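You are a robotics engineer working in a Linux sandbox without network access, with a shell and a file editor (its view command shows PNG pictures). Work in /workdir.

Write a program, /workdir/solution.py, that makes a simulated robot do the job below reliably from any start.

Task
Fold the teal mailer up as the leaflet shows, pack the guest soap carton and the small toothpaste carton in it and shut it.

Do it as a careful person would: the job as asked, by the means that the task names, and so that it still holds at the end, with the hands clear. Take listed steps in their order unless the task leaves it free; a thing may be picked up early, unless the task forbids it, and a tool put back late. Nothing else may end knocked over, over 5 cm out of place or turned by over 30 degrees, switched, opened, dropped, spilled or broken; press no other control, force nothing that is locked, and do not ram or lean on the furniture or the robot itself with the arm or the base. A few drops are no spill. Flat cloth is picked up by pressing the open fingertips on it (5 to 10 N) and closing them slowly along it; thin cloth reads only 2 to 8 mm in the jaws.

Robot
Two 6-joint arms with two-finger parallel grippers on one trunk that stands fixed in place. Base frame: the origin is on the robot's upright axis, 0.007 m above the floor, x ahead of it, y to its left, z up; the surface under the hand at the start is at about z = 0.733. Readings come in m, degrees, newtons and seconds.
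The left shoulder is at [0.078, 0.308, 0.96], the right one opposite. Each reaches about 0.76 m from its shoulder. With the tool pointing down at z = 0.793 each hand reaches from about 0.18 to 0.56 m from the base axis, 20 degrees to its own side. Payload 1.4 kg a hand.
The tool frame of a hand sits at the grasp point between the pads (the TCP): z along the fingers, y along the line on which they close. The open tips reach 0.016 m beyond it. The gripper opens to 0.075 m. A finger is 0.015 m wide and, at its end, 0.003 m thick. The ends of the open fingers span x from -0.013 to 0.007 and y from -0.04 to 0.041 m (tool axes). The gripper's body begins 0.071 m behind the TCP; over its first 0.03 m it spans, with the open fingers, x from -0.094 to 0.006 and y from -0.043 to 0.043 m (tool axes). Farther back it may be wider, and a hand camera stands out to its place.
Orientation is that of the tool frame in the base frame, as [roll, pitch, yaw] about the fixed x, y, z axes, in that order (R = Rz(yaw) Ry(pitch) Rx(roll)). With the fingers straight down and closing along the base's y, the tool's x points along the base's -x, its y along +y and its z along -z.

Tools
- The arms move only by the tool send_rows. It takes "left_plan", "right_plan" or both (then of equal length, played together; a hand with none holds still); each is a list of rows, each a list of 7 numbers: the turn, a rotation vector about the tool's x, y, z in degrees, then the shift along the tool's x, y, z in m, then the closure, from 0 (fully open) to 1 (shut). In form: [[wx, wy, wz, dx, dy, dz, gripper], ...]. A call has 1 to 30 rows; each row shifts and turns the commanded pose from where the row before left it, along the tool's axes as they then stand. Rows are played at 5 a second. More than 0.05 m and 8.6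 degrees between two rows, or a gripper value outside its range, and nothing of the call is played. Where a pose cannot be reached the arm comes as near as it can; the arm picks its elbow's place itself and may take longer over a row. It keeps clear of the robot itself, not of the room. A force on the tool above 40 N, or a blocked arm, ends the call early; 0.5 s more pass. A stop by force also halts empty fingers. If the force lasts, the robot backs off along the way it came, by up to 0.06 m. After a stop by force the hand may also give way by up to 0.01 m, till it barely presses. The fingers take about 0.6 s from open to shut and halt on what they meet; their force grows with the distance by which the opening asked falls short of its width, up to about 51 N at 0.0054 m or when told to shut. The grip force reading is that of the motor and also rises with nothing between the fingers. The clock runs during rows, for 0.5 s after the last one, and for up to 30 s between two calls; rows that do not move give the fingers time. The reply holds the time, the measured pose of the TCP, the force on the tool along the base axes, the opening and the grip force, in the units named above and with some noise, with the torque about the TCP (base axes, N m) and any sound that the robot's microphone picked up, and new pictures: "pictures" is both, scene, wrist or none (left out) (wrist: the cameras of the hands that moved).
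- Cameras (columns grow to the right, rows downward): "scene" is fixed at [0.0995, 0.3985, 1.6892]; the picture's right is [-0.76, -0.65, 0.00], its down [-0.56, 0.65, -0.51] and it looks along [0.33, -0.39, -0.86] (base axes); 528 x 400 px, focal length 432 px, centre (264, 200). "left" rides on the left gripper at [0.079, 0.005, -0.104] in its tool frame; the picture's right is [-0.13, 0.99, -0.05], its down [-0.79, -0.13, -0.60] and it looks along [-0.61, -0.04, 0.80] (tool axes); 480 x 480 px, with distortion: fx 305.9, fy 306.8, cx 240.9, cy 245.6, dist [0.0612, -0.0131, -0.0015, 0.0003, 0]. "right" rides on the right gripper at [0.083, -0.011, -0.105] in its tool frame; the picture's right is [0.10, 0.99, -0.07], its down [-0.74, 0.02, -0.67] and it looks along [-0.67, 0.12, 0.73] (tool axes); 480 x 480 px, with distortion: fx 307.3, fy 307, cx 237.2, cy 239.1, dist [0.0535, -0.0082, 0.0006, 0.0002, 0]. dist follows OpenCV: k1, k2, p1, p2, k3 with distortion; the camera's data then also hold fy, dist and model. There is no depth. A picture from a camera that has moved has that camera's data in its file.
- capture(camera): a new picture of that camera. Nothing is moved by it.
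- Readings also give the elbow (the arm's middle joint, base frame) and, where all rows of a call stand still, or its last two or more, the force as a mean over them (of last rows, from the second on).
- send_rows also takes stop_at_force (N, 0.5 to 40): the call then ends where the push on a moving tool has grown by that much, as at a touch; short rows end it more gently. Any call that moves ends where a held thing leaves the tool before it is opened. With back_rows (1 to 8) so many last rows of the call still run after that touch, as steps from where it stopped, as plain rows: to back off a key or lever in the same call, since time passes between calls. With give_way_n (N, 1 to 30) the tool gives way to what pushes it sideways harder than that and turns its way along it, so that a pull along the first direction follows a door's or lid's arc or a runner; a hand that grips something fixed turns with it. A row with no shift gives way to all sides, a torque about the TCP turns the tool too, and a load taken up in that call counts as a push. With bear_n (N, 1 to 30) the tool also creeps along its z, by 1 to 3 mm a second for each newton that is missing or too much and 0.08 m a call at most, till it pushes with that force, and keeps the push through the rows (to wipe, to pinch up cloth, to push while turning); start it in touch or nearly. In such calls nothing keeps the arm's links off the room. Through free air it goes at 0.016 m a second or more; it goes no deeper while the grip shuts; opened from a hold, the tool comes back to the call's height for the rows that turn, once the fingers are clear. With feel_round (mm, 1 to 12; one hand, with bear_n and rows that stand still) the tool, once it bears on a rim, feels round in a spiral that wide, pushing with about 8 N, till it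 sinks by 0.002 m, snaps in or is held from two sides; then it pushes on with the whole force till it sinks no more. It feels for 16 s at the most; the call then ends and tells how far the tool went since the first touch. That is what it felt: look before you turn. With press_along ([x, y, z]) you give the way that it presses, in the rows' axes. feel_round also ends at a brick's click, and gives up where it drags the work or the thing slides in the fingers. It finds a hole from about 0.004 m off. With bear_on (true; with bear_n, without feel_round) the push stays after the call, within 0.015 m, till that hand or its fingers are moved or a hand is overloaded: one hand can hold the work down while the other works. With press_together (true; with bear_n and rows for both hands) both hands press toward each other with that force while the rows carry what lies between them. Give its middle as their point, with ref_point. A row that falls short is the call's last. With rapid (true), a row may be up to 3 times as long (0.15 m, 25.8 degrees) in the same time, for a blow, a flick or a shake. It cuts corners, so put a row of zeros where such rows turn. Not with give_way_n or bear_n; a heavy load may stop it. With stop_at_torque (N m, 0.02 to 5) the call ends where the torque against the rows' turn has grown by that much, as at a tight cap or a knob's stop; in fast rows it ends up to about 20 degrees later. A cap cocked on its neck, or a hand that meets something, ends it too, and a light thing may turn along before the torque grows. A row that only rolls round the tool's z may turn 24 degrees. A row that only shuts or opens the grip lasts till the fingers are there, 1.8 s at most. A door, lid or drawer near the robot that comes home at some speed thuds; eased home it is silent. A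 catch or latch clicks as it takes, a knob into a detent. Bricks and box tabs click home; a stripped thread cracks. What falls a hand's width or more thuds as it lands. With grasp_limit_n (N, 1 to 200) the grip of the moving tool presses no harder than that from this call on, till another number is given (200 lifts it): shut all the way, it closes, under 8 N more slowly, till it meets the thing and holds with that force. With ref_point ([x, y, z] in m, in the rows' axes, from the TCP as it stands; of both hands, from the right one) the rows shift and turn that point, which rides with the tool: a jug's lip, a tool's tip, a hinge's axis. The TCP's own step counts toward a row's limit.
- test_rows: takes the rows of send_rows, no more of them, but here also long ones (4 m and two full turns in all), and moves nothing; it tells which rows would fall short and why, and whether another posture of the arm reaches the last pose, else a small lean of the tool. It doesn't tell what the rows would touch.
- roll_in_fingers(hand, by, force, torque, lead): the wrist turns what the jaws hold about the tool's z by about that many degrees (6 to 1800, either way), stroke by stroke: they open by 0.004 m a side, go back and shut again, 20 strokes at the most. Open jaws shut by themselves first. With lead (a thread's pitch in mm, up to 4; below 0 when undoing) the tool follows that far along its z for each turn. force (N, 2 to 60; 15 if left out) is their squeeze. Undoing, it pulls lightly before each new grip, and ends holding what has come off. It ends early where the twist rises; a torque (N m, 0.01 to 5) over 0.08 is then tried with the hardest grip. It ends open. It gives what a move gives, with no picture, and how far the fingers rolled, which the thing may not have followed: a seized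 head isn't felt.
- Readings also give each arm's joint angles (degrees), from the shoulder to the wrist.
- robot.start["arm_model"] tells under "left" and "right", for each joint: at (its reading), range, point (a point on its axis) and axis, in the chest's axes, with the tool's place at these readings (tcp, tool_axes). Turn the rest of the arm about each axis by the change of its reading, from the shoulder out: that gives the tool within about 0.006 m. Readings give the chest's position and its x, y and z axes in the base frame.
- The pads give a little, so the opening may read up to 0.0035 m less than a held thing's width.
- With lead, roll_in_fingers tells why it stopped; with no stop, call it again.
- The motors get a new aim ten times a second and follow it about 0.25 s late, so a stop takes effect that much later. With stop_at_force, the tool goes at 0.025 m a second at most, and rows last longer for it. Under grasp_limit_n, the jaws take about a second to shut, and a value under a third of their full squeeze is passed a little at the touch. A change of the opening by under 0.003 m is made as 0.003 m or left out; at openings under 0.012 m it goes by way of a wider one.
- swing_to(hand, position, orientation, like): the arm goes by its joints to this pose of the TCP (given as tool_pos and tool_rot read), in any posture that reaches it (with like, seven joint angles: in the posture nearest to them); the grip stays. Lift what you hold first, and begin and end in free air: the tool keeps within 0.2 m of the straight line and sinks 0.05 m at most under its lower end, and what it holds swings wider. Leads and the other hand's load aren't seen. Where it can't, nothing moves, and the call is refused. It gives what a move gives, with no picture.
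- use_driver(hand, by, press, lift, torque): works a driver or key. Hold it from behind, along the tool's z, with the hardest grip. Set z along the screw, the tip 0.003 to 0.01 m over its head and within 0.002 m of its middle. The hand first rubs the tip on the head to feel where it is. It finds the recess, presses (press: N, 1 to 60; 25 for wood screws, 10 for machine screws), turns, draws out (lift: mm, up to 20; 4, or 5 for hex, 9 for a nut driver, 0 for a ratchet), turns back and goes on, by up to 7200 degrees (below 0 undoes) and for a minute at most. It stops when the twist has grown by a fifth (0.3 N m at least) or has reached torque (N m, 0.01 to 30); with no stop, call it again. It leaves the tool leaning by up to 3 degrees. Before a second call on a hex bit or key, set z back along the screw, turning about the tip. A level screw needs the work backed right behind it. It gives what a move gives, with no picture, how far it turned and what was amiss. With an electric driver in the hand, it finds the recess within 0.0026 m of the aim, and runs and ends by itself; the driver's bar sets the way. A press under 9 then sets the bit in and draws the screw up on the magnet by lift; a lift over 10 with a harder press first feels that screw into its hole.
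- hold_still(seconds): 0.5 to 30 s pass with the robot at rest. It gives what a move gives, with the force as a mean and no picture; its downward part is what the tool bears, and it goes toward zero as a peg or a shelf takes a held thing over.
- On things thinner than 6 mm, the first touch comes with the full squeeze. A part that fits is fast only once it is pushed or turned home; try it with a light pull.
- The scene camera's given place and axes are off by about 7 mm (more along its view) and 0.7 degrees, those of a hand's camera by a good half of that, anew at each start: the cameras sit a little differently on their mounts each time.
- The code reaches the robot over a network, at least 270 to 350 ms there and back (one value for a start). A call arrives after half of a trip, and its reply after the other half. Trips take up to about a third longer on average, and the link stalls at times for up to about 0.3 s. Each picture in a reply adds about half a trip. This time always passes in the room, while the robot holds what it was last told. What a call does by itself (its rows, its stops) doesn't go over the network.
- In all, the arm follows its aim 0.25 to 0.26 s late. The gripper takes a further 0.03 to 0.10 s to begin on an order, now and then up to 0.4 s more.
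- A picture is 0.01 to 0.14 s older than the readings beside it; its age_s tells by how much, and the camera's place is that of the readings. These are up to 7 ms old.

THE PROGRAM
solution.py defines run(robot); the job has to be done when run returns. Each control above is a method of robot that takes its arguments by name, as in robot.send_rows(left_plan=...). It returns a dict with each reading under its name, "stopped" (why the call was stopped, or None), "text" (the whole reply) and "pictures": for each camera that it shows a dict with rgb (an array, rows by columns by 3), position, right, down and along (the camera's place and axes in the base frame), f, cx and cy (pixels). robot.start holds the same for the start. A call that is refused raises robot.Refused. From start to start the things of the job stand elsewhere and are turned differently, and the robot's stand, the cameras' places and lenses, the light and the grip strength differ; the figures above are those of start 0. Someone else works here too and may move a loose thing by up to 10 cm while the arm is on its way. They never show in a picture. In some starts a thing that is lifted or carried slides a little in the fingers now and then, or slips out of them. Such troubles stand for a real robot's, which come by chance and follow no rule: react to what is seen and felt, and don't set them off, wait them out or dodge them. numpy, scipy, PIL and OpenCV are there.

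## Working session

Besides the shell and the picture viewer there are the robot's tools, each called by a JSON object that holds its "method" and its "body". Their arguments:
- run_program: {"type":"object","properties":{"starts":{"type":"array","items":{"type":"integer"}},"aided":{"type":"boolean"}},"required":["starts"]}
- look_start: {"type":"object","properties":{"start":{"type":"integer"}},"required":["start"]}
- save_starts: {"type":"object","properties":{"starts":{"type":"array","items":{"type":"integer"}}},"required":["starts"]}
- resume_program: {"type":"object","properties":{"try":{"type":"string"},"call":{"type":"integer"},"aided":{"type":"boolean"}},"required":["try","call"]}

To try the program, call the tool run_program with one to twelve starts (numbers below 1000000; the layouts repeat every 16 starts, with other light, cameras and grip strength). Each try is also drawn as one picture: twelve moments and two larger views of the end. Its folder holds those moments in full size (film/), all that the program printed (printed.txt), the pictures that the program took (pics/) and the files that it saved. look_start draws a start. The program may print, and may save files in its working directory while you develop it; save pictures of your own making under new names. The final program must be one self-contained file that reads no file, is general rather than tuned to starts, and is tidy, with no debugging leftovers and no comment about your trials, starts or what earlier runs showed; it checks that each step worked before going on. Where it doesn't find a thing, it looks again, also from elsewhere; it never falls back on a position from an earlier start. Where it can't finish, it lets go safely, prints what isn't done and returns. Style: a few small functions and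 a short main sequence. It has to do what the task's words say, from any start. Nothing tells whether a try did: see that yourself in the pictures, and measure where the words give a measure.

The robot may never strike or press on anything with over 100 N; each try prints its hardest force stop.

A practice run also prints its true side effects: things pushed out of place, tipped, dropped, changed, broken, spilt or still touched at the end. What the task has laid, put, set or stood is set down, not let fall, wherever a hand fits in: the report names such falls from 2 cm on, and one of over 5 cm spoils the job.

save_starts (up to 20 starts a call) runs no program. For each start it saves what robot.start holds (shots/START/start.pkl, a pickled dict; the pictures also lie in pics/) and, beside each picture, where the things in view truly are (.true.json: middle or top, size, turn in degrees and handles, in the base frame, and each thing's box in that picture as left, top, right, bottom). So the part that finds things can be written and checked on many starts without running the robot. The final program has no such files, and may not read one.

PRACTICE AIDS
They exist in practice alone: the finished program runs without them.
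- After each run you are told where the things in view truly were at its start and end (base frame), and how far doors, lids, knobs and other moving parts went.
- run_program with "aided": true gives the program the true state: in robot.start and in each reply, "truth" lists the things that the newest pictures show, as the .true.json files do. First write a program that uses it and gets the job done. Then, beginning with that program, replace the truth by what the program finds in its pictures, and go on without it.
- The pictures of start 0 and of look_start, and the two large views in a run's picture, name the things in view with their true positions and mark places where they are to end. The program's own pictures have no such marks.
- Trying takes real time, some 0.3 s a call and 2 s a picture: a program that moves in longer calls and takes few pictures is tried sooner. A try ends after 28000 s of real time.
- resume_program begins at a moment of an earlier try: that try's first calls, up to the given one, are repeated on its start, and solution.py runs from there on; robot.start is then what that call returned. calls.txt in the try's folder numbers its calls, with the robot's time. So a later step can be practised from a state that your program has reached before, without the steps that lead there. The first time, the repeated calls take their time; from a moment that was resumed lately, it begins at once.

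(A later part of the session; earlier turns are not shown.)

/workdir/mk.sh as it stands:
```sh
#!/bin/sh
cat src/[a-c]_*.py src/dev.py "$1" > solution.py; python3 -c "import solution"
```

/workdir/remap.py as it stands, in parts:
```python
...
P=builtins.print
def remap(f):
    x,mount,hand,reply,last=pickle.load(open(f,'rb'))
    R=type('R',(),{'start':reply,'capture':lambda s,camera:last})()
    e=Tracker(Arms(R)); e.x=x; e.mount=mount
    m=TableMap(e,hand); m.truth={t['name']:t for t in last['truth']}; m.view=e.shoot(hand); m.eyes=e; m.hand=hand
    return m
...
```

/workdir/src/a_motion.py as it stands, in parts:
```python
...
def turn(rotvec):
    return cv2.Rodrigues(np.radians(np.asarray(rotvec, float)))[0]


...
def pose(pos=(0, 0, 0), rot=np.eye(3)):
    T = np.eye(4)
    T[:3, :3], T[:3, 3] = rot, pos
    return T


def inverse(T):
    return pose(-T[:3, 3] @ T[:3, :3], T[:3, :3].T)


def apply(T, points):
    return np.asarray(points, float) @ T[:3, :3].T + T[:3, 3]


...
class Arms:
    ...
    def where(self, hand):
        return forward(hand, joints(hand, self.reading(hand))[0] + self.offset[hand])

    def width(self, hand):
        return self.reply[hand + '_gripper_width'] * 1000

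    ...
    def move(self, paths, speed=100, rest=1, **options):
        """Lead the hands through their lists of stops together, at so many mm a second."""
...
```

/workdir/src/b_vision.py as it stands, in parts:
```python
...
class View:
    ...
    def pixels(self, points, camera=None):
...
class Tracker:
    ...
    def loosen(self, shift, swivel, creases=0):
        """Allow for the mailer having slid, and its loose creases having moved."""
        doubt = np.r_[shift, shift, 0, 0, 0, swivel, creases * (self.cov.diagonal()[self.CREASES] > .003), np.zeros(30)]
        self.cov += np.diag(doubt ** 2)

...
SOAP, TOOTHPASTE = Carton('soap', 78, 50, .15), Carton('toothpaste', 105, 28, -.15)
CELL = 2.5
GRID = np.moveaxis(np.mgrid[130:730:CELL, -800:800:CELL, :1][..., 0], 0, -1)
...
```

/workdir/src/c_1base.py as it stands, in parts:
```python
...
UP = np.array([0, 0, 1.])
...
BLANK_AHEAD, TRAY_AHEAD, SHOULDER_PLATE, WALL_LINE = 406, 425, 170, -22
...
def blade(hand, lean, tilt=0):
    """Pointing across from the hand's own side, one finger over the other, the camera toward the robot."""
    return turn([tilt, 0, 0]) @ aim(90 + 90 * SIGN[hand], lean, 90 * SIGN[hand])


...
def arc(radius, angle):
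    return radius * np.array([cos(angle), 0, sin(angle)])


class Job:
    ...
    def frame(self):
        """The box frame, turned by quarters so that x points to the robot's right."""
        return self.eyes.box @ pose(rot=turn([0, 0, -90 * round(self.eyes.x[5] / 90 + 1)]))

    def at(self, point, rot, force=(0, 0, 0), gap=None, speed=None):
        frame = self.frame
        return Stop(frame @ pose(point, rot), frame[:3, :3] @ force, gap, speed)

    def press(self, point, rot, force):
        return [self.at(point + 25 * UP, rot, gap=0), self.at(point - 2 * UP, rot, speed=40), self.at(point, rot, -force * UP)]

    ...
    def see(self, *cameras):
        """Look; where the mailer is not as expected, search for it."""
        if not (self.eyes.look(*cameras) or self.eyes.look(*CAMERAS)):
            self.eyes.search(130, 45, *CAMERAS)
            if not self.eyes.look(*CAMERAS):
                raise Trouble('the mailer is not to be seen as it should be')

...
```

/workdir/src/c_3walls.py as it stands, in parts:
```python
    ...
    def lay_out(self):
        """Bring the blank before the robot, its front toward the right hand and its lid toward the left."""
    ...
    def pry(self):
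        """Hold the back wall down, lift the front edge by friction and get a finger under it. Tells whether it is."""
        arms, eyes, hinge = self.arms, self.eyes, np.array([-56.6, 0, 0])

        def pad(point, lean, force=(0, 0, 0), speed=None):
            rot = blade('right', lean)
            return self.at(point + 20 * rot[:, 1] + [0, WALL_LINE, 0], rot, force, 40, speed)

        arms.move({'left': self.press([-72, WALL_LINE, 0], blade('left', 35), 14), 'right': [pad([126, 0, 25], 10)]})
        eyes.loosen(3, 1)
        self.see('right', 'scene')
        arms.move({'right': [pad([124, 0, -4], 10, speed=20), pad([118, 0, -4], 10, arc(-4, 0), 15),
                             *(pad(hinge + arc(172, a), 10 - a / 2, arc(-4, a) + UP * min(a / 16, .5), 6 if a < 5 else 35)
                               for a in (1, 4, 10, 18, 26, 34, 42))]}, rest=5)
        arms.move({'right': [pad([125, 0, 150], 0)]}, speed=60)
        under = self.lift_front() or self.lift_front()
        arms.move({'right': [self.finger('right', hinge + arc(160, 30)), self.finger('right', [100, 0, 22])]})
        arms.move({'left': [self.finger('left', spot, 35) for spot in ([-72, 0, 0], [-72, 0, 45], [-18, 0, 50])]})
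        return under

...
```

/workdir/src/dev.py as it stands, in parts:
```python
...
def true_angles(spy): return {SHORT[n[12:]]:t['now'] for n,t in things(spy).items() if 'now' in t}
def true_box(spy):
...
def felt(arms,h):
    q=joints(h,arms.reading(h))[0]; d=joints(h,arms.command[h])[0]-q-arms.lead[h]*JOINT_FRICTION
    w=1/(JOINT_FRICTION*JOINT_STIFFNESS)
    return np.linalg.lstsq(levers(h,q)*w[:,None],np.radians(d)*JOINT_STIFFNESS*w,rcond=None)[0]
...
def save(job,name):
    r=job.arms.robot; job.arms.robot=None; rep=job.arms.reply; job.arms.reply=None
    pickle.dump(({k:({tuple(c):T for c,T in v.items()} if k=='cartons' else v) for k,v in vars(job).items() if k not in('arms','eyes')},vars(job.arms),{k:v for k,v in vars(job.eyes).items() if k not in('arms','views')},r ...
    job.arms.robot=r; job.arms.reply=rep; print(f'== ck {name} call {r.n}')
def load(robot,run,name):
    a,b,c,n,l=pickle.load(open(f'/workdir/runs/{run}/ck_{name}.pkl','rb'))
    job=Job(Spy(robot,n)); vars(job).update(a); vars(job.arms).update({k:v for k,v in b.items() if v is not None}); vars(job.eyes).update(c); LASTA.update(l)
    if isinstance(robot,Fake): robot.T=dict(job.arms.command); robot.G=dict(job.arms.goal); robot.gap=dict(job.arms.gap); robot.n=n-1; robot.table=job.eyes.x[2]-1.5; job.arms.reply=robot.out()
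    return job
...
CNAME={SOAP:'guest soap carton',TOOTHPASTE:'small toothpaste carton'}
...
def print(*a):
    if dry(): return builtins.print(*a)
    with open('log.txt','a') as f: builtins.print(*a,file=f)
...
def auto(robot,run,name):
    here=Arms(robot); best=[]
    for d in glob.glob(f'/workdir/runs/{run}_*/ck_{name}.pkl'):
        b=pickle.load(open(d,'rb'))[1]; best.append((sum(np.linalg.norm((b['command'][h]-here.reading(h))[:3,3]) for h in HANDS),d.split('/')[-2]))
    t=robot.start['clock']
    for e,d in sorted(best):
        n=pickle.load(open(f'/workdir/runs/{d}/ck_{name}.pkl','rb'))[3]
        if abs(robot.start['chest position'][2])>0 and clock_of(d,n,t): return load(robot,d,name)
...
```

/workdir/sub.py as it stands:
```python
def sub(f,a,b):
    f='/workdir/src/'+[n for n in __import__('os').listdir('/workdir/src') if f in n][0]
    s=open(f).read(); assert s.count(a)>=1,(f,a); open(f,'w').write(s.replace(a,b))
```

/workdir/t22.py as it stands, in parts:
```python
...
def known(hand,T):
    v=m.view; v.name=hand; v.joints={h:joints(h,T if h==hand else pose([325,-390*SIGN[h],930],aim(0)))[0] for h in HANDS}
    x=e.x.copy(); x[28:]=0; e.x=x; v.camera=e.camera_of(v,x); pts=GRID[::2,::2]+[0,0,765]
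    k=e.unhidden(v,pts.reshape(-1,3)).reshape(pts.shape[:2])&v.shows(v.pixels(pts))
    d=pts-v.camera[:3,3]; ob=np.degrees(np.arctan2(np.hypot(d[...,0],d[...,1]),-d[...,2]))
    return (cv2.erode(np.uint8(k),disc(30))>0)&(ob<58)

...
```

```bash
cd /workdir && for d in runs/07[3457]_*; do echo -n "$d: "; grep -E " pry r[0-9]" $d/trace.txt | grep -E "back=|front=" | head -4 | sed 's/ pry//; s/ w[0-9]*//; s/ Z=[0-9]*//; s/ tilt=[0-9]*//' | tr '\n' '|' | cut -c1-190; echo; done
```

```text
runs/073_start0: 79 r96,-22,12 F-3,-0,2 back=3|84 r24,-28,123 F-1,0,1 X=404 Y=-13 back=55 front=5 outerL=2 outerR=2|89 r101,-25,20 F0,0,1 X=401 Y=-33 back=24 front=1|

runs/073_start1: 
runs/073_start2: 
runs/073_start3: 69 r96,-21,13 F-4,-0,0 back=3|74 r20,-19,129 F-1,-0,2 Y=-36 back=5 front=28 outerL=1 outerR=1 topL=-1|79 r100,-24,22 F0,0,-0 back=1 front=22|

runs/073_start5: 132 r94,-22,11 F-3,-0,3 back=2|133 r33,-20,107 F-0,0,0 back=0|152 r95,-22,13 F-4,0,1 back=3|153 r32,-21,107 F-0,0,1 back=0|

runs/073_start6: 75 r94,-21,11 F-4,-0,0 back=2|76 r33,-18,106 F-0,-0,-1 back=4 outerL=1|80 r23,-24,124 F-2,0,1 X=411 Y=-14 back=55 front=5 outerL=2 outerR=2|85 r103,-25,20 F-2,1,-1 X=409 Y=-33 back=25 front=

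runs/073_start8: 69 r95,-23,11 F-4,0,0 back=3|70 r36,-20,105 F-1,-0,1 back=6 outerL=1 outerR=1|74 r22,-24,124 F-1,0,0 X=406 Y=-8 back=56 front=5 outerL=2 outerR=2|79 r104,-25,16 F-1,-0,-0 X=402 Y=-28 back=25

runs/073_start9: 72 r95,-23,10 F-3,0,2 back=2|73 r36,-23,108 F-1,0,1 back=6 outerL=1 outerR=1|77 r20,-26,126 F1,0,2 X=406 Y=-12 back=57 front=5 outerL=2 outerR=2|82 r103,-25,19 F-1,0,-1 X=404 Y=-33 back=25 f

runs/074_start1: 
runs/074_start10: 
runs/074_start11: 69 r96,-24,13 F-4,0,0 back=3|70 r33,-17,105 F-0,0,2 back=0|96 r96,-24,13 F-3,0,3 back=3|112 r104,-28,20 F-4,0,-3 back=0 front=23|

runs/074_start12: 121 r94,-25,9 F-3,0,3 back=2|132 r102,-28,18 F-1,1,-0 X=419 Y=-43 back=25 front=1|

runs/074_start14: 119 r94,-22,12 F-3,-0,2 back=3|120 r33,-19,105 F-0,0,1 back=0|146 r95,-26,10 F-3,0,3 back=2|147 r32,-20,104 F0,0,3 back=1|

runs/074_start15: 75 r94,-22,11 F-3,-0,2 back=2|86 r102,-24,19 F-1,0,0 Y=-31 back=25 front=1|

runs/074_start2: 77 r94,-23,12 F-3,-0,1 back=3|78 r32,-21,106 F-0,0,1 back=1|104 r95,-22,12 F-3,-0,1 back=4|105 r51,-21,108 F-3,-0,-0 X=403 Y=-33 back=40 front=6 outerR=2|

runs/074_start3: 76 r96,-23,12 F-4,0,2 back=3|93 r99,-25,21 F2,0,1 back=0 front=26|103 r76,-16,17 F-1,0,1 front=31|104 r39,-16,105 F-1,-0,0 Y=-37 back=28 front=48 outerL=2 outerR=2|

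runs/075_start1: 89 r96,-24,12 F-4,0,2 back=2|90 r36,-22,108 F-1,0,1 back=6 outerL=1 outerR=1|100 r101,-24,20 F0,-0,0 X=406 Y=-41 back=25 front=1|

runs/075_start10: 114 r94,-23,11 F-4,0,0 back=3|115 r31,-19,106 F0,0,0 back=0|141 r94,-22,10 F-3,-0,1 back=2|152 r101,-20,21 F-0,-0,-0 X=413 Y=-39 back=26 front=1|

runs/075_start11: 
runs/075_start14: 96 r94,-22,11 F-4,0,0 back=3|107 r99,-22,21 F1,-0,1 X=398 Y=-35 back=25 front=1|

runs/075_start15: 91 r94,-22,10 F-3,-0,2 back=2|92 r30,-21,105 F-0,0,0 back=5 outerR=1|102 r101,-23,19 F-0,-0,1 Y=-29 back=25 front=1|

runs/075_start2: 93 r94,-22,11 F-4,-0,0 back=3|94 r31,-19,106 F-0,0,0 back=0|120 r95,-24,12 F-4,0,1 back=4|121 r52,-23,108 F-3,0,-1 X=403 Y=-34 back=39 front=6 outerR=2|

runs/075_start3: 88 r96,-22,11 F-4,-0,2 back=3|89 r32,-18,106 F-0,0,-0 back=0|115 r95,-21,10 F-4,0,0 back=2|126 r100,-22,20 F0,0,1 X=403 Y=-32 back=26 front=1|

runs/075_start6: 96 r95,-21,10 F-4,-0,-0 back=2|97 r36,-21,106 F-1,0,0 back=6 outerL=1 outerR=1|107 r102,-23,19 F-1,1,-0 X=409 Y=-36 back=25 front=1|

runs/077_start1: 81 r96,-22,12 F-4,0,2 back=2|82 r54,-21,109 F-4,-0,-1 Y=-35 back=37 front=6 outerL=1 outerR=1|83 r106,-22,149 F0,-0,1 Y=-46 back=8 front=0|91 r103,-22,20 F-2,0,-1 X=408 Y=-41 back=25 front=1

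runs/077_start10: 74 r93,-21,11 F-4,-0,1 back=3|75 r32,-20,106 F-0,0,1 back=0|101 r94,-24,11 F-3,-0,3 back=2|102 r30,-20,105 F0,0,1 back=0|

runs/077_start11: 99 r96,-24,11 F-4,0,1 back=2|100 r56,-25,109 F-4,0,-1 Y=-36 back=37 front=6 outerL=1 outerR=1|102 r105,-21,149 F0,-0,-0 Y=-48 back=9 front=1|110 r102,-25,18 F-0,0,0 X=393 Y=-43 back=26 front

runs/077_start14: 96 r94,-21,11 F-4,-0,-0 back=3|97 r33,-18,106 F-0,0,0 back=0|123 r94,-20,12 F-4,-0,-1 back=3|124 r33,-16,106 F-0,-0,-2 back=0|

runs/077_start15: 91 r94,-23,10 F-3,0,2 back=2|92 r35,-23,105 F-1,0,-0 back=7 outerR=1|102 r102,-22,20 F-0,-0,0 Y=-26 back=26 front=1|

runs/077_start2: 93 r94,-21,11 F-3,-0,2 back=3|104 r103,-25,20 F-2,1,-0 X=403 Y=-31 back=25 front=1|

runs/077_start3: 89 r95,-21,12 F-4,-0,1 back=3|90 r33,-18,108 F-0,-0,-1 back=1|100 r103,-25,20 F-2,0,-1 X=402 Y=-29 back=25 front=1|

runs/077_start6: 96 r94,-22,9 F-3,-0,2 back=2|113 r101,-25,18 F1,0,1 X=407 Y=-35 back=25 front=1|
```

```bash
cd /workdir && cat sub.py && cat > e30.py <<'EOF'
def main(robot):
    job=auto(robot,'077','2'); job.lay_out(); save(job,'laid')
    self=job
    arms, eyes, hinge = self.arms, self.eyes, np.array([-56.6, 0, 0])
    def pad(point, lean, force=(0, 0, 0), speed=None):
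        rot = blade('right', lean)
        return self.at(point + 20 * rot[:, 1] + [0, WALL_LINE, 0], rot, force, 40, speed)
    def log(tag):
        A=true_angles(arms.robot); T=inverse(self.frame)@arms.where('right'); p=T[:3,3]-arms.width('right')/2*T[:3,1]-hinge
        B=true_box(arms.robot)
        builtins.print(arms.robot.n,tag,'r%.1f a%.1f'%(np.hypot(p[0],p[2]),np.degrees(np.arctan2(p[2],p[0]))),'F',felt(arms,'right')@self.frame[:3,:3],'back',A.get('back'),'front',A.get('front'),'L',(inverse(self.frame)@arms.where('left'))[:3,3])
    arms.move({'left': self.press([-72, WALL_LINE, 0], blade('left', 35), 18), 'right': [pad([126, 0, 25], 10)]})
    eyes.loosen(3, 1)
    self.see('right', 'scene')
    F=8
    arms.move({'right': [pad([124, 0, -4], 10, speed=20), pad([118, 0, -4], 10, arc(-4, 0), 15),
                         *(pad(hinge + arc(172, a), 10 - a / 2, arc(-min(4+a/2,F), a) + UP * min(a / 16, .5), 6 if a < 5 else 35)
                           for a in (1, 4, 10))]}, rest=0)
    log(10)
    for a in 18,26,34,42:
        arms.move({'right': [pad(hinge + arc(172, a), 10 - a / 2, arc(-min(4+a/2,F), a) + UP * min(a / 16, .5), 35)]},rest=0); log(a)
    arms.robot.hold_still(seconds=1); log('held')
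    arms.move({'right': [pad([125, 0, 150], 0)]}, speed=60); log('off')
EOF
./mk.sh e30.py
```

```text
def sub(f,a,b):
    f='/workdir/src/'+[n for n in __import__('os').listdir('/workdir/src') if f in n][0]
    s=open(f).read(); assert s.count(a)>=1,(f,a); open(f,'w').write(s.replace(a,b))
```

{"method": "resume_program", "body": {"try": "077_start10", "call": 54, "aided": true}}

```text
start 10: the program ran to its end; ended at 184 s after 27 calls; force stops 0; side effects: gift box back is still touched; picture: runs/078_start10/film.png
truly, at the start (base frame, m): teal mailer middle [0.388, -0.058, 0.732], turned -64.0 degrees; guest soap carton middle [0.424, 0.211, 0.74], turned 70.0 degrees; teal mailer inside top [0.392, -0.057, 0.733], turned -64.0 degrees; small toothpaste carton middle [0.383, -0.399, 0.741], turned -125.0 degrees; teal mailer right front ear middle [0.361, -0.2, 0.732], turned to -0.0 degrees (shut 90.0, open 0.0); teal mailer right outer wall middle [0.443, -0.171, 0.732], turned to -0.0 degrees (shut 90.0, open 0.0); teal mailer right wall top middle [0.458, -0.202, 0.732], turned to 0.0 degrees (shut 90.0, open 0.0); teal mailer right inner wall middle [0.473, -0.233, 0.732], turned to 0.0 degrees (shut 90.0, open 0.0); teal mailer left front ear middle [0.26, 0.007, 0.732], turned to -0.0 degrees (shut 90.0, open 0.0); teal mailer front wall middle [0.309, -0.097, 0.732], turned to 0.0 degrees (shut 90.0, open 0.0); teal mailer left outer wall middle [0.333, 0.054, 0.732], turned to -0.0 degrees (shut 90.0, open 0.0); teal mailer left wall top middle [0.318, 0.085, 0.732], turned to 0.0 degrees (shut 90.0, open 0.0); teal mailer left inner wall middle [0.303, 0.116, 0.732], turned to 0.0 degrees (shut 90.0, open 0.0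); teal mailer right back ear middle [0.516, -0.124, 0.732], turned to 0.0 degrees (shut 90.0, open 0.0); teal mailer left back ear middle [0.416, 0.083, 0.732], turned to 0.0 degrees (shut 90.0, open 0.0); teal mailer back wall middle [0.467, -0.02, 0.732], turned to -0.0 degrees (shut 90.0, open 0.0)
truly, at the end (base frame, m): teal mailer middle [0.412, -0.043, 0.74], turned -5.0 degrees; teal mailer inside top [0.412, -0.039, 0.741], turned -5.0 degrees; small toothpaste carton middle [0.383, -0.399, 0.741], turned -125.0 degrees; teal mailer back wall middle [0.419, 0.044, 0.732], turned to 8.9 degrees (shut 90.0, open 0.0); teal mailer left back ear middle [0.305, 0.052, 0.732], turned to 0.0 degrees (shut 90.0, open 0.0); teal mailer lid middle [0.427, 0.13, 0.732], turned to 0.2 degrees (shut 90.0, open 0.0); teal mailer left lid wing middle [0.322, 0.139, 0.732], turned to 0.1 degrees (shut 90.0, open 0.0); teal mailer left outer wall middle [0.287, -0.033, 0.741], turned to 1.8 degrees (shut 90.0, open 0.0); teal mailer right back ear middle [0.534, 0.032, 0.732], turned to 0.0 degrees (shut 90.0, open 0.0); teal mailer front wall middle [0.404, -0.13, 0.754], turned to 0.4 degrees (shut 90.0, open 0.0); teal mailer right lid wing middle [0.532, 0.121, 0.732], turned to 0.1 degrees (shut 90.0, open 0.0); teal mailer left wall top middle [0.253, -0.029, 0.743], turned to -0.0 degrees (shut 90.0, open 0.0); teal mailer right outer wall middle [0.536, -0.054, 0.741], turned to 1.8 degrees (shut 90.0, open 0.0); teal mailer left front ear middle [0.29, -0.119, 0.754], turned to 0.0 degrees (shut 90.0, open 0.0); teal mailer tuck flap middle [0.434, 0.212, 0.732], turned to 0.0 degrees (shut 90.0, open 0.0); teal mailer left inner wall middle [0.218, -0.026,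 0.744], turned to -0.0 degrees (shut 90.0, open 0.0)
truly, parts that move: teal mailer right front ear turns from 90 (shut) to 0 (open) degrees: -0 at the start, -0 to -0 on the way, 0 at the end; teal mailer right outer wall turns from 90 (shut) to 0 (open) degrees: -0 at the start, -0 to 2 on the way, 1.8 at the end; teal mailer right wall top turns from 90 (shut) to 0 (open) degrees: 0 at the start, 0 to 0 on the way, -0 at the end; teal mailer right inner wall turns from 90 (shut) to 0 (open) degrees: 0 at the start, 0 to 0 on the way, -0 at the end; teal mailer left front ear turns from 90 (shut) to 0 (open) degrees: -0 at the start, -0 to -0 on the way, 0 at the end; teal mailer front wall turns from 90 (shut) to 0 (open) degrees: 0 at the start, 0 to 7.3 on the way, 0.4 at the end; teal mailer left outer wall turns from 90 (shut) to 0 (open) degrees: -0 at the start, -0 to 2.1 on the way, 1.8 at the end; teal mailer left wall top turns from 90 (shut) to 0 (open) degrees: 0 at the start, 0 to 0 on the way, -0 at the end
75 10 r168.6 a8.9 F [-6.9 -0.3  1.4] back 7.8 front 3.3 L [-73.4 -25.9  -1. ]
76 18 r168.5 a16.6 F [-6.7 -0.2  0.5] back 13.9 front 6.5 L [-73.5 -25.9  -1. ]
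77 26 r168.2 a25.3 F [-6.6 -0.2 -0.4] back 22.0 front 7.3 L [-73.7 -25.9  -0.9]
78 34 r168.4 a32.8 F [-6.3 -0.2 -0. ] back 29.2 front 7.3 L [-73.7 -26.1  -0.8]
79 42 r168.9 a40.5 F [-6.1 -0.1 -1.7] back 36.5 front 7.3 L [-73.8 -26.   -1.1]
80 held r168.9 a40.5 F [-6.1 -0.1 -1.7] back 36.5 front 7.3 L [-73.8 -26.   -1.1]
81 off r234.7 a39.6 F [ 0.2 -0.5  0.3] back 8.9 front 0.4 L [-73.5 -26.   -1.3]
```

```bash
cd /workdir && python3 - <<'EOF'
from sub import sub
s=open('src/c_3walls.py').read()
if "arc(-4, a)" in s:
    sub('3walls',"blade('left', 35), 14), 'right': [pad([126","blade('left', 35), 18), 'right': [pad([126")
    sub('3walls',"10 - a / 2, arc(-4, a) + UP * min(a / 16, .5), 6 if a < 5 else 35)","10 - a / 2, arc(-min(4 + a / 2, 8), a - min(a / 2, 4)), 6 if a < 5 else 35)")
EOF
grep -n "min(4 + a" src/c_3walls.py
sed -n '/ck 3/,$p' runs/077_start11/log.txt | cut -c1-420; awk '$1>=125' runs/077_start11/trace.txt | cut -c1-200
```

```text
65:                             *(pad(hinge + arc(172, a), 10 - a / 2, arc(-min(4 + a / 2, 8), a - min(a / 2, 4)), 6 if a < 5 else 35)
== ck 3 call 143
[145] look r84/95 [403 -24  -5] err[ 9 10 -3] fearR=-12/-12
[155] look s43/49 l122/130 r214/237 [355   1 -63] err[ 8 10 -3] fearL=-10/-12
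[157] look FAILED l1/42 [355   1 -63] err[-21 155  -3] back=83/89 lid=12/17
[160] look FAILED s0/101 l1/42 r4/237 [355   1 -63] err[-21 155  -3] back=83/89 lid=12/17
SEARCH [ 375.4 -129.2  -47.6]
[166] look s57/122 l66/73 r171/219 [ 387 -144  -49] err[11 10 -3] back=83/89 lid=12/17
   [167] TEXT ['left hand out of reach, approached as far as the arm can: row 3 (row 3: the arm would meet the other arm; short by 0.008 m and 1.0 degrees)']
EXC Trouble('a move ended early: ') [('steps', 1579), ('face_robot', 1052), ('centre', 1047), ('carry', 1034), ('_dev_move', 1532), ('move', 232), ('send', 215)]
125 fold l-45,-7,59 F2,1,-1 w0 f2.5 back=104
126 fold l-26,-6,52 F1,1,-2 w0 f2.2 back=123
127 fold l-15,-6,43 F2,2,-3 w0 f2.0 back=135 lid=12
128 fold l-13,-6,41 F5,2,-6 w0 f2.3 back=138 bearL=-2 lid=8
129 fold l-12,-7,40 F4,2,-6 w0 f3.3 bearL=-5 lid=6
130 fold l-11,-6,39 F4,2,-6 w0 f4.1 back=140 bearL=-7 lid=4
131 fold l-11,-7,38 F4,2,-7 w0 f4.8 bearL=-8
132 fold l-10,-7,38 F4,1,-7 w0 f5.5 bearL=-10 lid=2
133 fold l-10,-7,37 F5,1,-7 w0 f6.1 back=142
134 fold l-10,-7,37 F5,1,-8 w0 f6.7 bearL=-12 lid=0
135 fold l-9,-7,36 F5,1,-8 w0 f7.2 back=143 bearL=-14
136 fold l-9,-7,36 F5,1,-8 w0 f7.6 lid=-2
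137 fold_walls bearL=-16 fearL=-25 fearR=-25
138 fold_walls l-133,-2,58 F1,0,-0 w0 back=86 bearL=-4 front=147 lid=12
139 fold_walls r131,-21,60 F-1,0,-0 w0 Y=-34 fearL=-12 fearR=-12 front=88
140 watch l-224,-76,122 F1,1,-1 w60 r156,-50,122 F-1,1,-2 w60
142 see bearR=-4
144 carry r59,33,100 F-0,0,0 w51
146 carry r112,28,37 F-0,0,1 w51
147 carry r111,28,35 F0,0,2 w3 X=396 Y=-31 back=84 yaw=-7
148 carry r33,-59,37 F1,-0,2 w3 X=346 Y=-9 yaw=-64
149 carry r33,-59,38 F1,-0,2 w30
150 carry r33,-57,100 F0,0,0 w30
151 watch l-182,62,124 F1,0,-2 w60 r125,-106,118 F-0,0,-1 w54
152 watch l-186,55,121 F0,0,0 w60 r152,-120,122 F-0,0,-1 w60
156 carry l-36,-60,101 F0,0,0 w51 X=376 Y=-154 back=89 lid=17 wingL=2 yaw=-50
167 carry l41,-130,81 F10,0,67 w51 X=391 Y=-191 back=91 yaw=-47
```

```bash
cd /workdir && echo == 1; tail -8 runs/077_start1/log.txt | cut -c1-600; tail -6 runs/077_start1/trace.txt | cut -c1-200; echo == 15; sed -n '1,12p' runs/077_start15/log.txt | cut -c1-250;  sed -n '/ck 6/,$p' runs/077_start15/log.txt | cut -c1-250; grep -E "sx=|sy=|pick" runs/077_start15/trace.txt | cut -c1-160 | tail -40
```

```text
== 1
[300] look l63/86 [417   2 -90] err[-6  0  0] back=88/88 outerL=90/90 topL=81/81 innerL=99/99
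[306] look s118/173 l150/174 r150/168 [420   1 -89] err[-5 -1  1] flap=3/1
== ck 6 call 306
[310] soap 0.80[-8  0]-4
[318] look s115/166 l13/15 r142/151 [420   0 -89] err[-5 -1  1] 
== ck 7 call 325
   [328] TEXT ['the right forearm leant on something, up to 23 N', 'stops so far: 1', 'stopped in row 20 (right hand): the arm was blocked; the commanded pose is now the measured one'] right_tool_pos=[0.4457, -0.4837, 0.8737] right_tool_rot=[179.3, -5.5, 107.2] right_force=[1.2, 0.1, 0.7] right_gripper_width=0.0707 right_finger_force=0.0 right_joint angles=[-31.0, 49.8, 0.0, 58.8, 75.0, 85.8, 41.7] right_elbow=[0.25, -0.414, 1.1301]
EXC Trouble('a move ended early: stopped in row 20 (right hand): the arm was blocked; the commanded pose is now the measured one') [('steps', 1579), ('<lambda>', 1329), ('pack', 903), ('pick', 836), ('_dev_move', 1532), ('move', 232), ('send', 215)]
322 set_down l6,26,24 F-1,1,-0 w61 X=431 lid=2 stilt=0 sx=452 sy=-6 sz=753 topR=84
323 set_down l0,-13,90 F-0,0,-0 w61 X=429 sx=450
325 pack l-182,-13,94 F0,0,-0 w61
326 stand_back l-392,-89,186 F-0,0,1 w61 r390,-106,187 F-0,0,1 w59
327 stand_back l-391,-89,186 F-0,0,1 w61 r390,-107,187 F-0,0,1 w59
328 pick r480,10,115 F6,5,26 w71
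== 15
SEARCH [ 450.  -50. -135.]
[11] look s237/253 l160/203 r164/179 [ 441  -35 -134] err[-5 -1 -5] 
[15] look s232/240 l210/247 r176/220 [ 440  -35 -135] err[-6 -1 -4] 
[19] look s208/212 l166/223 r147/170 [ 439  -36 -134] err[-7 -2 -3] 
[22] look s208/212 l166/222 r148/170 [ 439  -35 -134] err[-7 -1 -3] 
== ck 1 call 22
[41] soap 0.62[  6 -24]71 0.54x 0.72[-11 -19]46 0.28x 0.77[-16  -9]56 0.35x 0.48x 0.15x 0.47x 0.39x 0.43x 0.23x
[41] tooth 0.23x 0.17x 0.34x 0.52[-12   3]-7 0.35x 0.60[-2 -4]3 0.30x 0.19x 0.20x 0.58[  0 -24]13 0.21x 0.31[-15  -7]-37
[43] tooth 0.48[ -5 -12]-2
== ck 2 call 54
SEARCH [ 374.2   54.9 -138.3]
[63] look s101/104 l115/139 r88/92 [ 380   47 -137] err[-8 -3 -3] 
== ck 6 call 321
[324] soap 0.88[ -8 -24]41
[326] soap 0.92[ -8 -26]46
[328] NOT HELD soap 0.0
[332] soap 0.92[ -8 -21]48
[334] NOT HELD soap 0.0
[338] soap 0.90[ -6 -22]38
[340] NOT HELD soap 0.0
[344] soap 0.89[ -7 -18]18
[346] soap 0.87[-10 -26]58
[348] soap 0.90[ -7 -26]38
[350] soap 0.88[ -4 -26]38
[352] NOT HELD soap 0.0
EXC Trouble('the soap cannot be picked up') [('steps', 1579), ('<lambda>', 1328), ('pack', 903), ('pick', 848)]
1 survey X=446 Y=-34 Z=746 px=435 py=-338 pyaw=107 pz=754 sx=571 sy=289 syaw=164 sz=753 yaw=-134
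42 pick r228,224,75 F1,0,1 w75
44 pick r230,210,3 F1,0,2 w75
45 pick r230,208,2 F1,0,4 w26 pyaw=105
323 pick l-289,126,74 F-0,-0,-0 w74
325 pick l-274,133,77 F-0,0,-0 w74
327 pick l-272,129,18 F0,2,-5 w74
328 pick l-273,137,18 F0,1,-4 w0 sx=581 sy=286 syaw=167
329 pick l-274,137,20 F1,1,-4 w75
330 pick l-273,132,54 F0,-0,1 w75
331 pick l-277,132,73 F1,-0,1 w75
333 pick l-277,139,18 F0,2,-4 w75
334 pick l-280,146,18 F1,0,-3 w0 sx=589
335 pick l-279,146,20 F1,1,-3 w75
336 pick l-280,141,55 F1,-0,1 w75
337 pick l-280,142,75 F1,-0,1 w75
339 pick l-271,148,18 F-0,1,-3 w75
340 pick l-272,154,18 F0,0,-2 w0 sx=597 sy=278
341 pick l-273,154,20 F0,1,-3 w75
342 pick l-271,150,52 F-0,0,0 w75
343 pick l-274,156,79 F0,0,-2 w75
345 pick l-268,161,79 F-0,1,-2 w75
347 pick l-265,160,78 F0,1,-2 w75
349 pick l-264,159,69 F-0,-0,1 w75
351 pick l-263,158,18 F0,1,-3 w75
352 pick l-262,165,18 F0,0,-2 w0 sx=605 sy=270
353 pick l-263,166,20 F0,0,-3 w75
354 pick l-262,161,53 F-0,-0,1 w75
```

```bash
cd /workdir && cat remap.py; python3 remap.py s 077_start15:324 077_start15:326 077_start15:344 077_start15:24 077_start15:27 077_start15:30 2>&1 | tail; ls runs/077_start15/map*
```

```text
from solution import *
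import solution as S
P=builtins.print
def remap(f):
    x,mount,hand,reply,last=pickle.load(open(f,'rb'))
    R=type('R',(),{'start':reply,'capture':lambda s,camera:last})()
    e=Tracker(Arms(R)); e.x=x; e.mount=mount
    m=TableMap(e,hand); m.truth={t['name']:t for t in last['truth']}; m.view=e.shoot(hand); m.eyes=e; m.hand=hand
    return m
def panel(m,carton,S_=300):
    b=m.match(carton); t=m.truth.get(CNAME[carton]); im=np.uint8(m.view.rgb).copy()
    def rect(h,x,y,z): return apply(pose([x,y,z],turn([0,0,h])),np.array([(1,1,0),(1,-1,0),(-1,-1,0),(-1,1,0)])*[carton.length/2,carton.width/2,0])
    cv2.polylines(im,[np.int32(m.view.pixels(rect(*b[1:4],m.level+19)))],True,(255,0,0),1)
    im=cv2.resize(im[::-1,::-1],(S_,S_),interpolation=cv2.INTER_AREA)
    c=np.array(t['centre'][:2])*1000 if t else np.array(b[2:4]); i,j=np.int32((c-GRID[0,0,:2])/CELL)
    r=np.clip(m.redness[1]/carton.redness,-1,1); v=np.uint8(np.dstack([128+127*r,128+80*m.rough,128-127*r])*(.35+.65*m.known[...,None]))
    v=np.pad(v,((50,50),(50,50),(0,0)))[i:i+100,j:j+100][::-1,::-1]
    return np.vstack([im,cv2.resize(v,(S_,S_),interpolation=cv2.INTER_NEAREST)]),b,t
if __name__=='__main__':
    out=[]
    for a in sys.argv[2:]:
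        run,n=a.split(':'); p,b,t=panel(remap(f'runs/{run}/map{int(n):04d}.pkl'),{'s':SOAP,'t':TOOTHPASTE}[sys.argv[1]],260); out.append(p); P(a,np.round(b,2),t and (t['centre'],t['yaw']))
    cv2.imwrite('v/a.png',np.hstack(out)[...,::-1])
077_start15:326 [  0.9  30.  562.5 262.5] ([0.571, 0.289, 0.753], 164.0)
077_start15:344 [  0.9   5.  590.  260. ] ([0.597, 0.278, 0.753], 167.0)
Traceback (most recent call last):
  File "/workdir/remap.py", line 22, in <module>
    run,n=a.split(':'); p,b,t=panel(remap(f'runs/{run}/map{int(n):04d}.pkl'),{'s':SOAP,'t':TOOTHPASTE}[sys.argv[1]],260); out.append(p); P(a,np.round(b,2),t and (t['centre'],t['yaw']))
                                    ~~~~~^^^^^^^^^^^^^^^^^^^^^^^^^^^^^^^^^^^
  File "/workdir/remap.py", line 5, in remap
    x,mount,hand,reply,last=pickle.load(open(f,'rb'))
                                        ~~~~^^^^^^^^
FileNotFoundError: [Errno 2] No such file or directory: 'runs/077_start15/map0024.pkl'
runs/077_start15/map0025.pkl
runs/077_start15/map0026.pkl
runs/077_start15/map0028.pkl
runs/077_start15/map0029.pkl
runs/077_start15/map0031.pkl
runs/077_start15/map0032.pkl
runs/077_start15/map0034.pkl
runs/077_start15/map0035.pkl
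runs/077_start15/map0037.pkl
runs/077_start15/map0038.pkl
runs/077_start15/map0040.pkl
runs/077_start15/map0041.pkl
runs/077_start15/map0043.pkl
runs/077_start15/map0324.pkl
runs/077_start15/map0326.pkl
runs/077_start15/map0332.pkl
runs/077_start15/map0338.pkl
runs/077_start15/map0344.pkl
runs/077_start15/map0346.pkl
runs/077_start15/map0348.pkl
runs/077_start15/map0350.pkl
```

View /workdir/runs/077_start1/film.png

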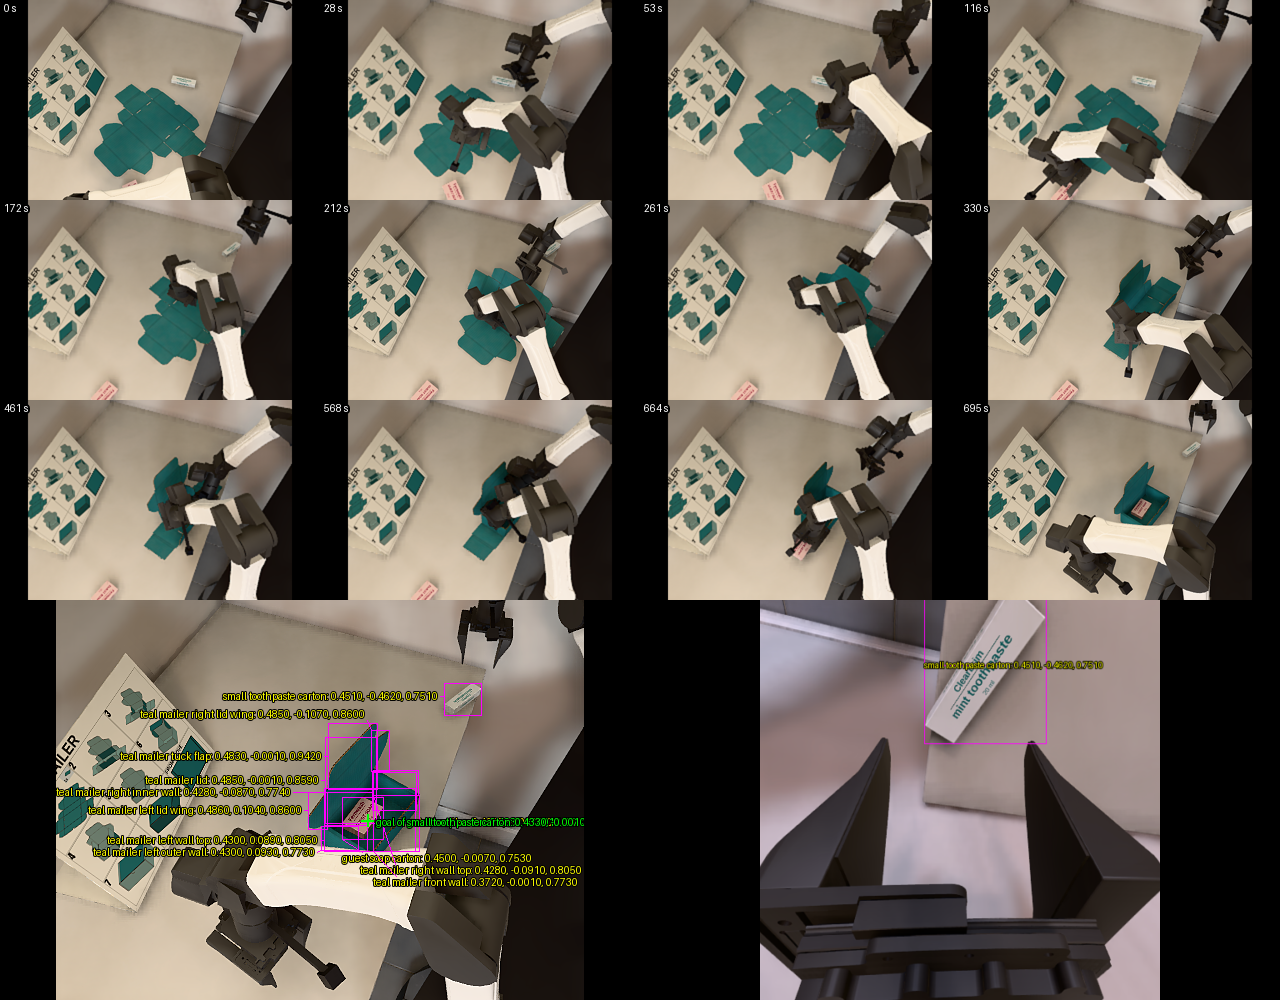

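```bash
cd /workdir && python3 remap.py s 077_start15:324 077_start15:344 077_start15:25 077_start15:28 077_start15:31 2>&1 | tail -5
```

```text
077_start15:324 [  0.9  25.  562.5 265. ] ([0.571, 0.289, 0.753], 164.0)
077_start15:344 [  0.9   5.  590.  260. ] ([0.597, 0.278, 0.753], 167.0)
077_start15:25 [  0.6  55.  577.5 265. ] ([0.571, 0.289, 0.753], 164.0)
077_start15:28 [  0.7  30.  560.  270. ] ([0.571, 0.289, 0.753], 164.0)
077_start15:31 [  0.8  40.  555.  280. ] ([0.571, 0.289, 0.753], 164.0)
```

View /workdir/v/a.png

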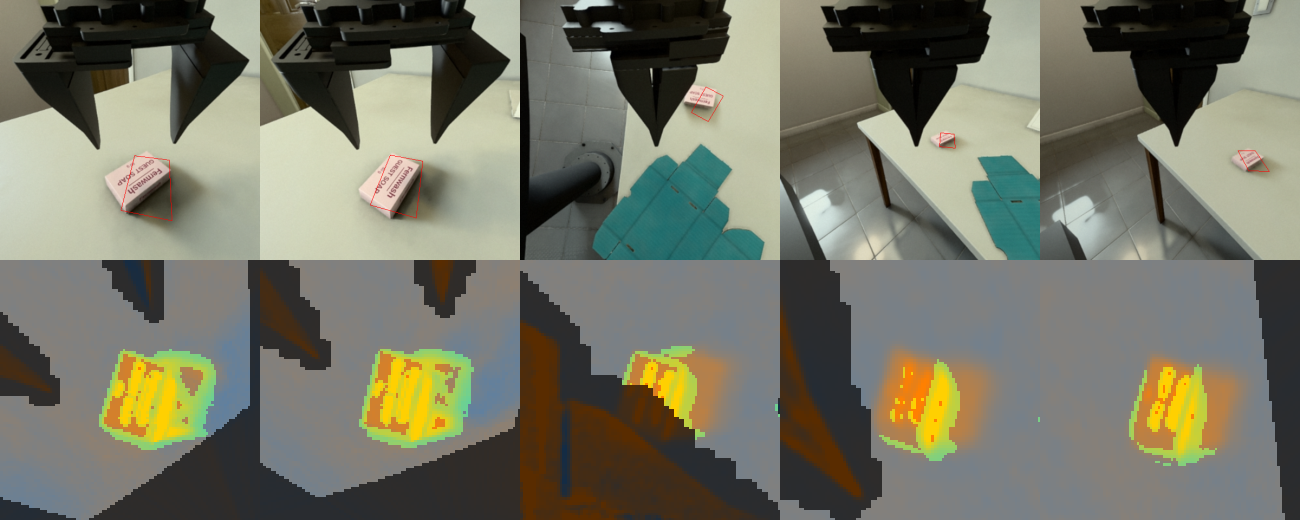

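```bash
cd /workdir && cat > t40.py <<'EOF'
from remap import *
import collections
files=sorted(glob.glob('runs/07[3-7]_*/map*.pkl')+glob.glob('runs/06[24]_*/map*.pkl'))
seen=set(); D=[]
for f in files:
    try: x,mount,hand,reply,last=pickle.load(open(f,'rb'))
    except Exception as e: continue
    st=int(f.split('start')[1].split('/')[0]); T={t['name']:t for t in last['truth']}
    key=(st,hand,tuple((np.array(last[hand+'_tool_pos'])*50).round()),tuple(tuple((np.array(T[n]['centre'])*100).round()) for n in CNAME.values() if n in T))
    if key in seen: continue
    seen.add(key); D.append((f,st,last[hand+'_gripper_width']>.05))
pickle.dump(D,open('maps.pkl','wb'))
P(len(files),len(D),sorted(collections.Counter((s,n) for f,s,n in D).items()))
# colours
for carton in SOAP,TOOTHPASTE:
  done=set()
  for f,st,near in D:
    if st in done: continue
    last=pickle.load(open(f,'rb'))[4]; t={t['name']:t for t in last['truth']}.get(CNAME[carton])
    if not t: continue
    m=remap(f); C=pose([*np.array(t['centre'][:2])*1000,m.level],turn([0,0,t['yaw']])); v=m.view
    i,j=np.int32((C[:2,3]-GRID[0,0,:2])/CELL)
    if np.linalg.norm(v.camera[:3,3]-C[:3,3])>430 or m.known[i-20:i+20,j-20:j+20].mean()<.97: continue
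    done.add(st)
    L=np.log(cv2.GaussianBlur(v.rgb,(0,0),1.2)+8); H=cv2.remap(L,np.float32(v.pixels(GRID+[0,0,m.level+19])),None,cv2.INTER_LINEAR)
    loc=apply(inverse(C),GRID); out=np.maximum(abs(loc[...,0])-carton.length/2,abs(loc[...,1])-carton.width/2)
    tab=np.median(H[(out>30)&(out<70)&m.bare],0); top=np.median(H[out<-8],0)-tab
    ring=H[(out>18)&(out<40)&m.known]-tab; dark=ring[ring[:,1]<np.percentile(ring[:,1],8)].mean(0)
    P(carton.name[:4],st,'table',np.exp(tab).round()-8,'top',(top*100).round(),'shade',(dark*100).round())
EOF
time python3 t40.py
```

```text
Traceback (most recent call last):
  File "/workdir/t40.py", line 9, in <module>
    key=(st,hand,tuple((np.array(last[hand+'_tool_pos'])*50).round()),tuple(tuple((np.array(T[n]['centre'])*100).round()) for n in CNAME.values() if n in T))
                                 ~~~~^^^^^^^^^^^^^^^^^^
KeyError: 'left_tool_pos'

real	0m0.635s
user	0m0.736s
sys	0m0.044s
```

```bash
cd /workdir && sed -i "s/last\[hand+'_tool_pos'\]/reply[hand+'_tool_pos']/; s/last\[hand+'_gripper_width'\]/reply[hand+'_gripper_width']/" t40.py && time python3 t40.py
```

```text
687 427 [((0, False), 11), ((0, True), 5), ((1, False), 46), ((1, True), 19), ((2, False), 33), ((2, True), 7), ((3, False), 21), ((3, True), 8), ((4, False), 6), ((4, True), 5), ((5, False), 28), ((5, True), 14), ((6, False), 23), ((6, True), 9), ((7, False), 6), ((7, True), 4), ((8, False), 8), ((8, True), 2), ((9, False), 8), ((9, True), 6), ((10, False), 18), ((10, True), 3), ((11, False), 15), ((11, True), 4), ((12, False), 30), ((12, True), 11), ((13, False), 12), ((13, True), 4), ((14, False), 30), ((14, True), 7), ((15, False), 16), ((15, True), 8)]
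soap 1 table [211. 203. 163.] top [  2. -18. -11.] shade [-28. -30. -33.]
soap 5 table [238. 205. 175.] top [  3. -10.  -2.] shade [-6. -6. -7.]
soap 6 table [255. 254. 254.] top [ -4. -23. -16.] shade [-1. -6. -6.]
soap 7 table [193. 199. 191.] top [13. -3.  4.] shade [-10. -11. -11.]
soap 2 table [102. 101.  93.] top [77. 64. 71.] shade [-1. -2. -2.]
soap 9 table [188. 179. 163.] top [14. -4. -5.] shade [-15. -16. -16.]
soap 10 table [190. 178. 151.] top [10. -7. -1.] shade [-27. -27. -27.]
soap 11 table [230. 206. 180.] top [ -9. -27. -23.] shade [-13. -13. -13.]
soap 14 table [180. 146. 146.] top [10. -5. -0.] shade [-24. -26. -27.]
soap 15 table [201. 204. 175.] top [10. -2.  6.] shade [-114. -118. -129.]
soap 3 table [180. 154. 136.] top [  3. -13.  -1.] shade [-67. -66. -66.]
toot 13 table [140. 137. 109.] top [21. 26. 38.] shade [-11. -11. -12.]
toot 0 table [185. 174. 147.] top [-2. -2. -2.] shade [-54. -52. -56.]
toot 3 table [125. 119. 100.] top [16. 25. 37.] shade [-11. -11. -10.]
toot 4 table [156. 150. 128.] top [ 3. 11. 20.] shade [-14. -14. -14.]
toot 5 table [185. 165. 144.] top [ 4. 14. 20.] shade [-15. -15. -18.]
toot 6 table [198. 188. 192.] top [-1.  8. 12.] shade [-13. -12. -12.]
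toot 8 table [183. 179. 174.] top [11. 16. 22.] shade [-11. -15. -19.]
toot 1 table [190. 164. 158.] top [-0.  8. 11.] shade [-28. -30. -34.]
toot 10 table [168. 173. 155.] top [ 9. 17. 23.] shade [-23. -23. -22.]
toot 11 table [200. 188. 173.] top [-5.  2.  3.] shade [-10. -10. -11.]
toot 12 table [167. 159. 142.] top [12. 23. 25.] shade [-17. -17. -18.]
toot 14 table [143. 120. 110.] top [18. 29. 29.] shade [-33. -38. -42.]
toot 15 table [188. 194. 180.] top [11. 19. 25.] shade [-16. -18. -21.]
real	0m35.063s
user	1m0.366s
sys	0m2.208s
```

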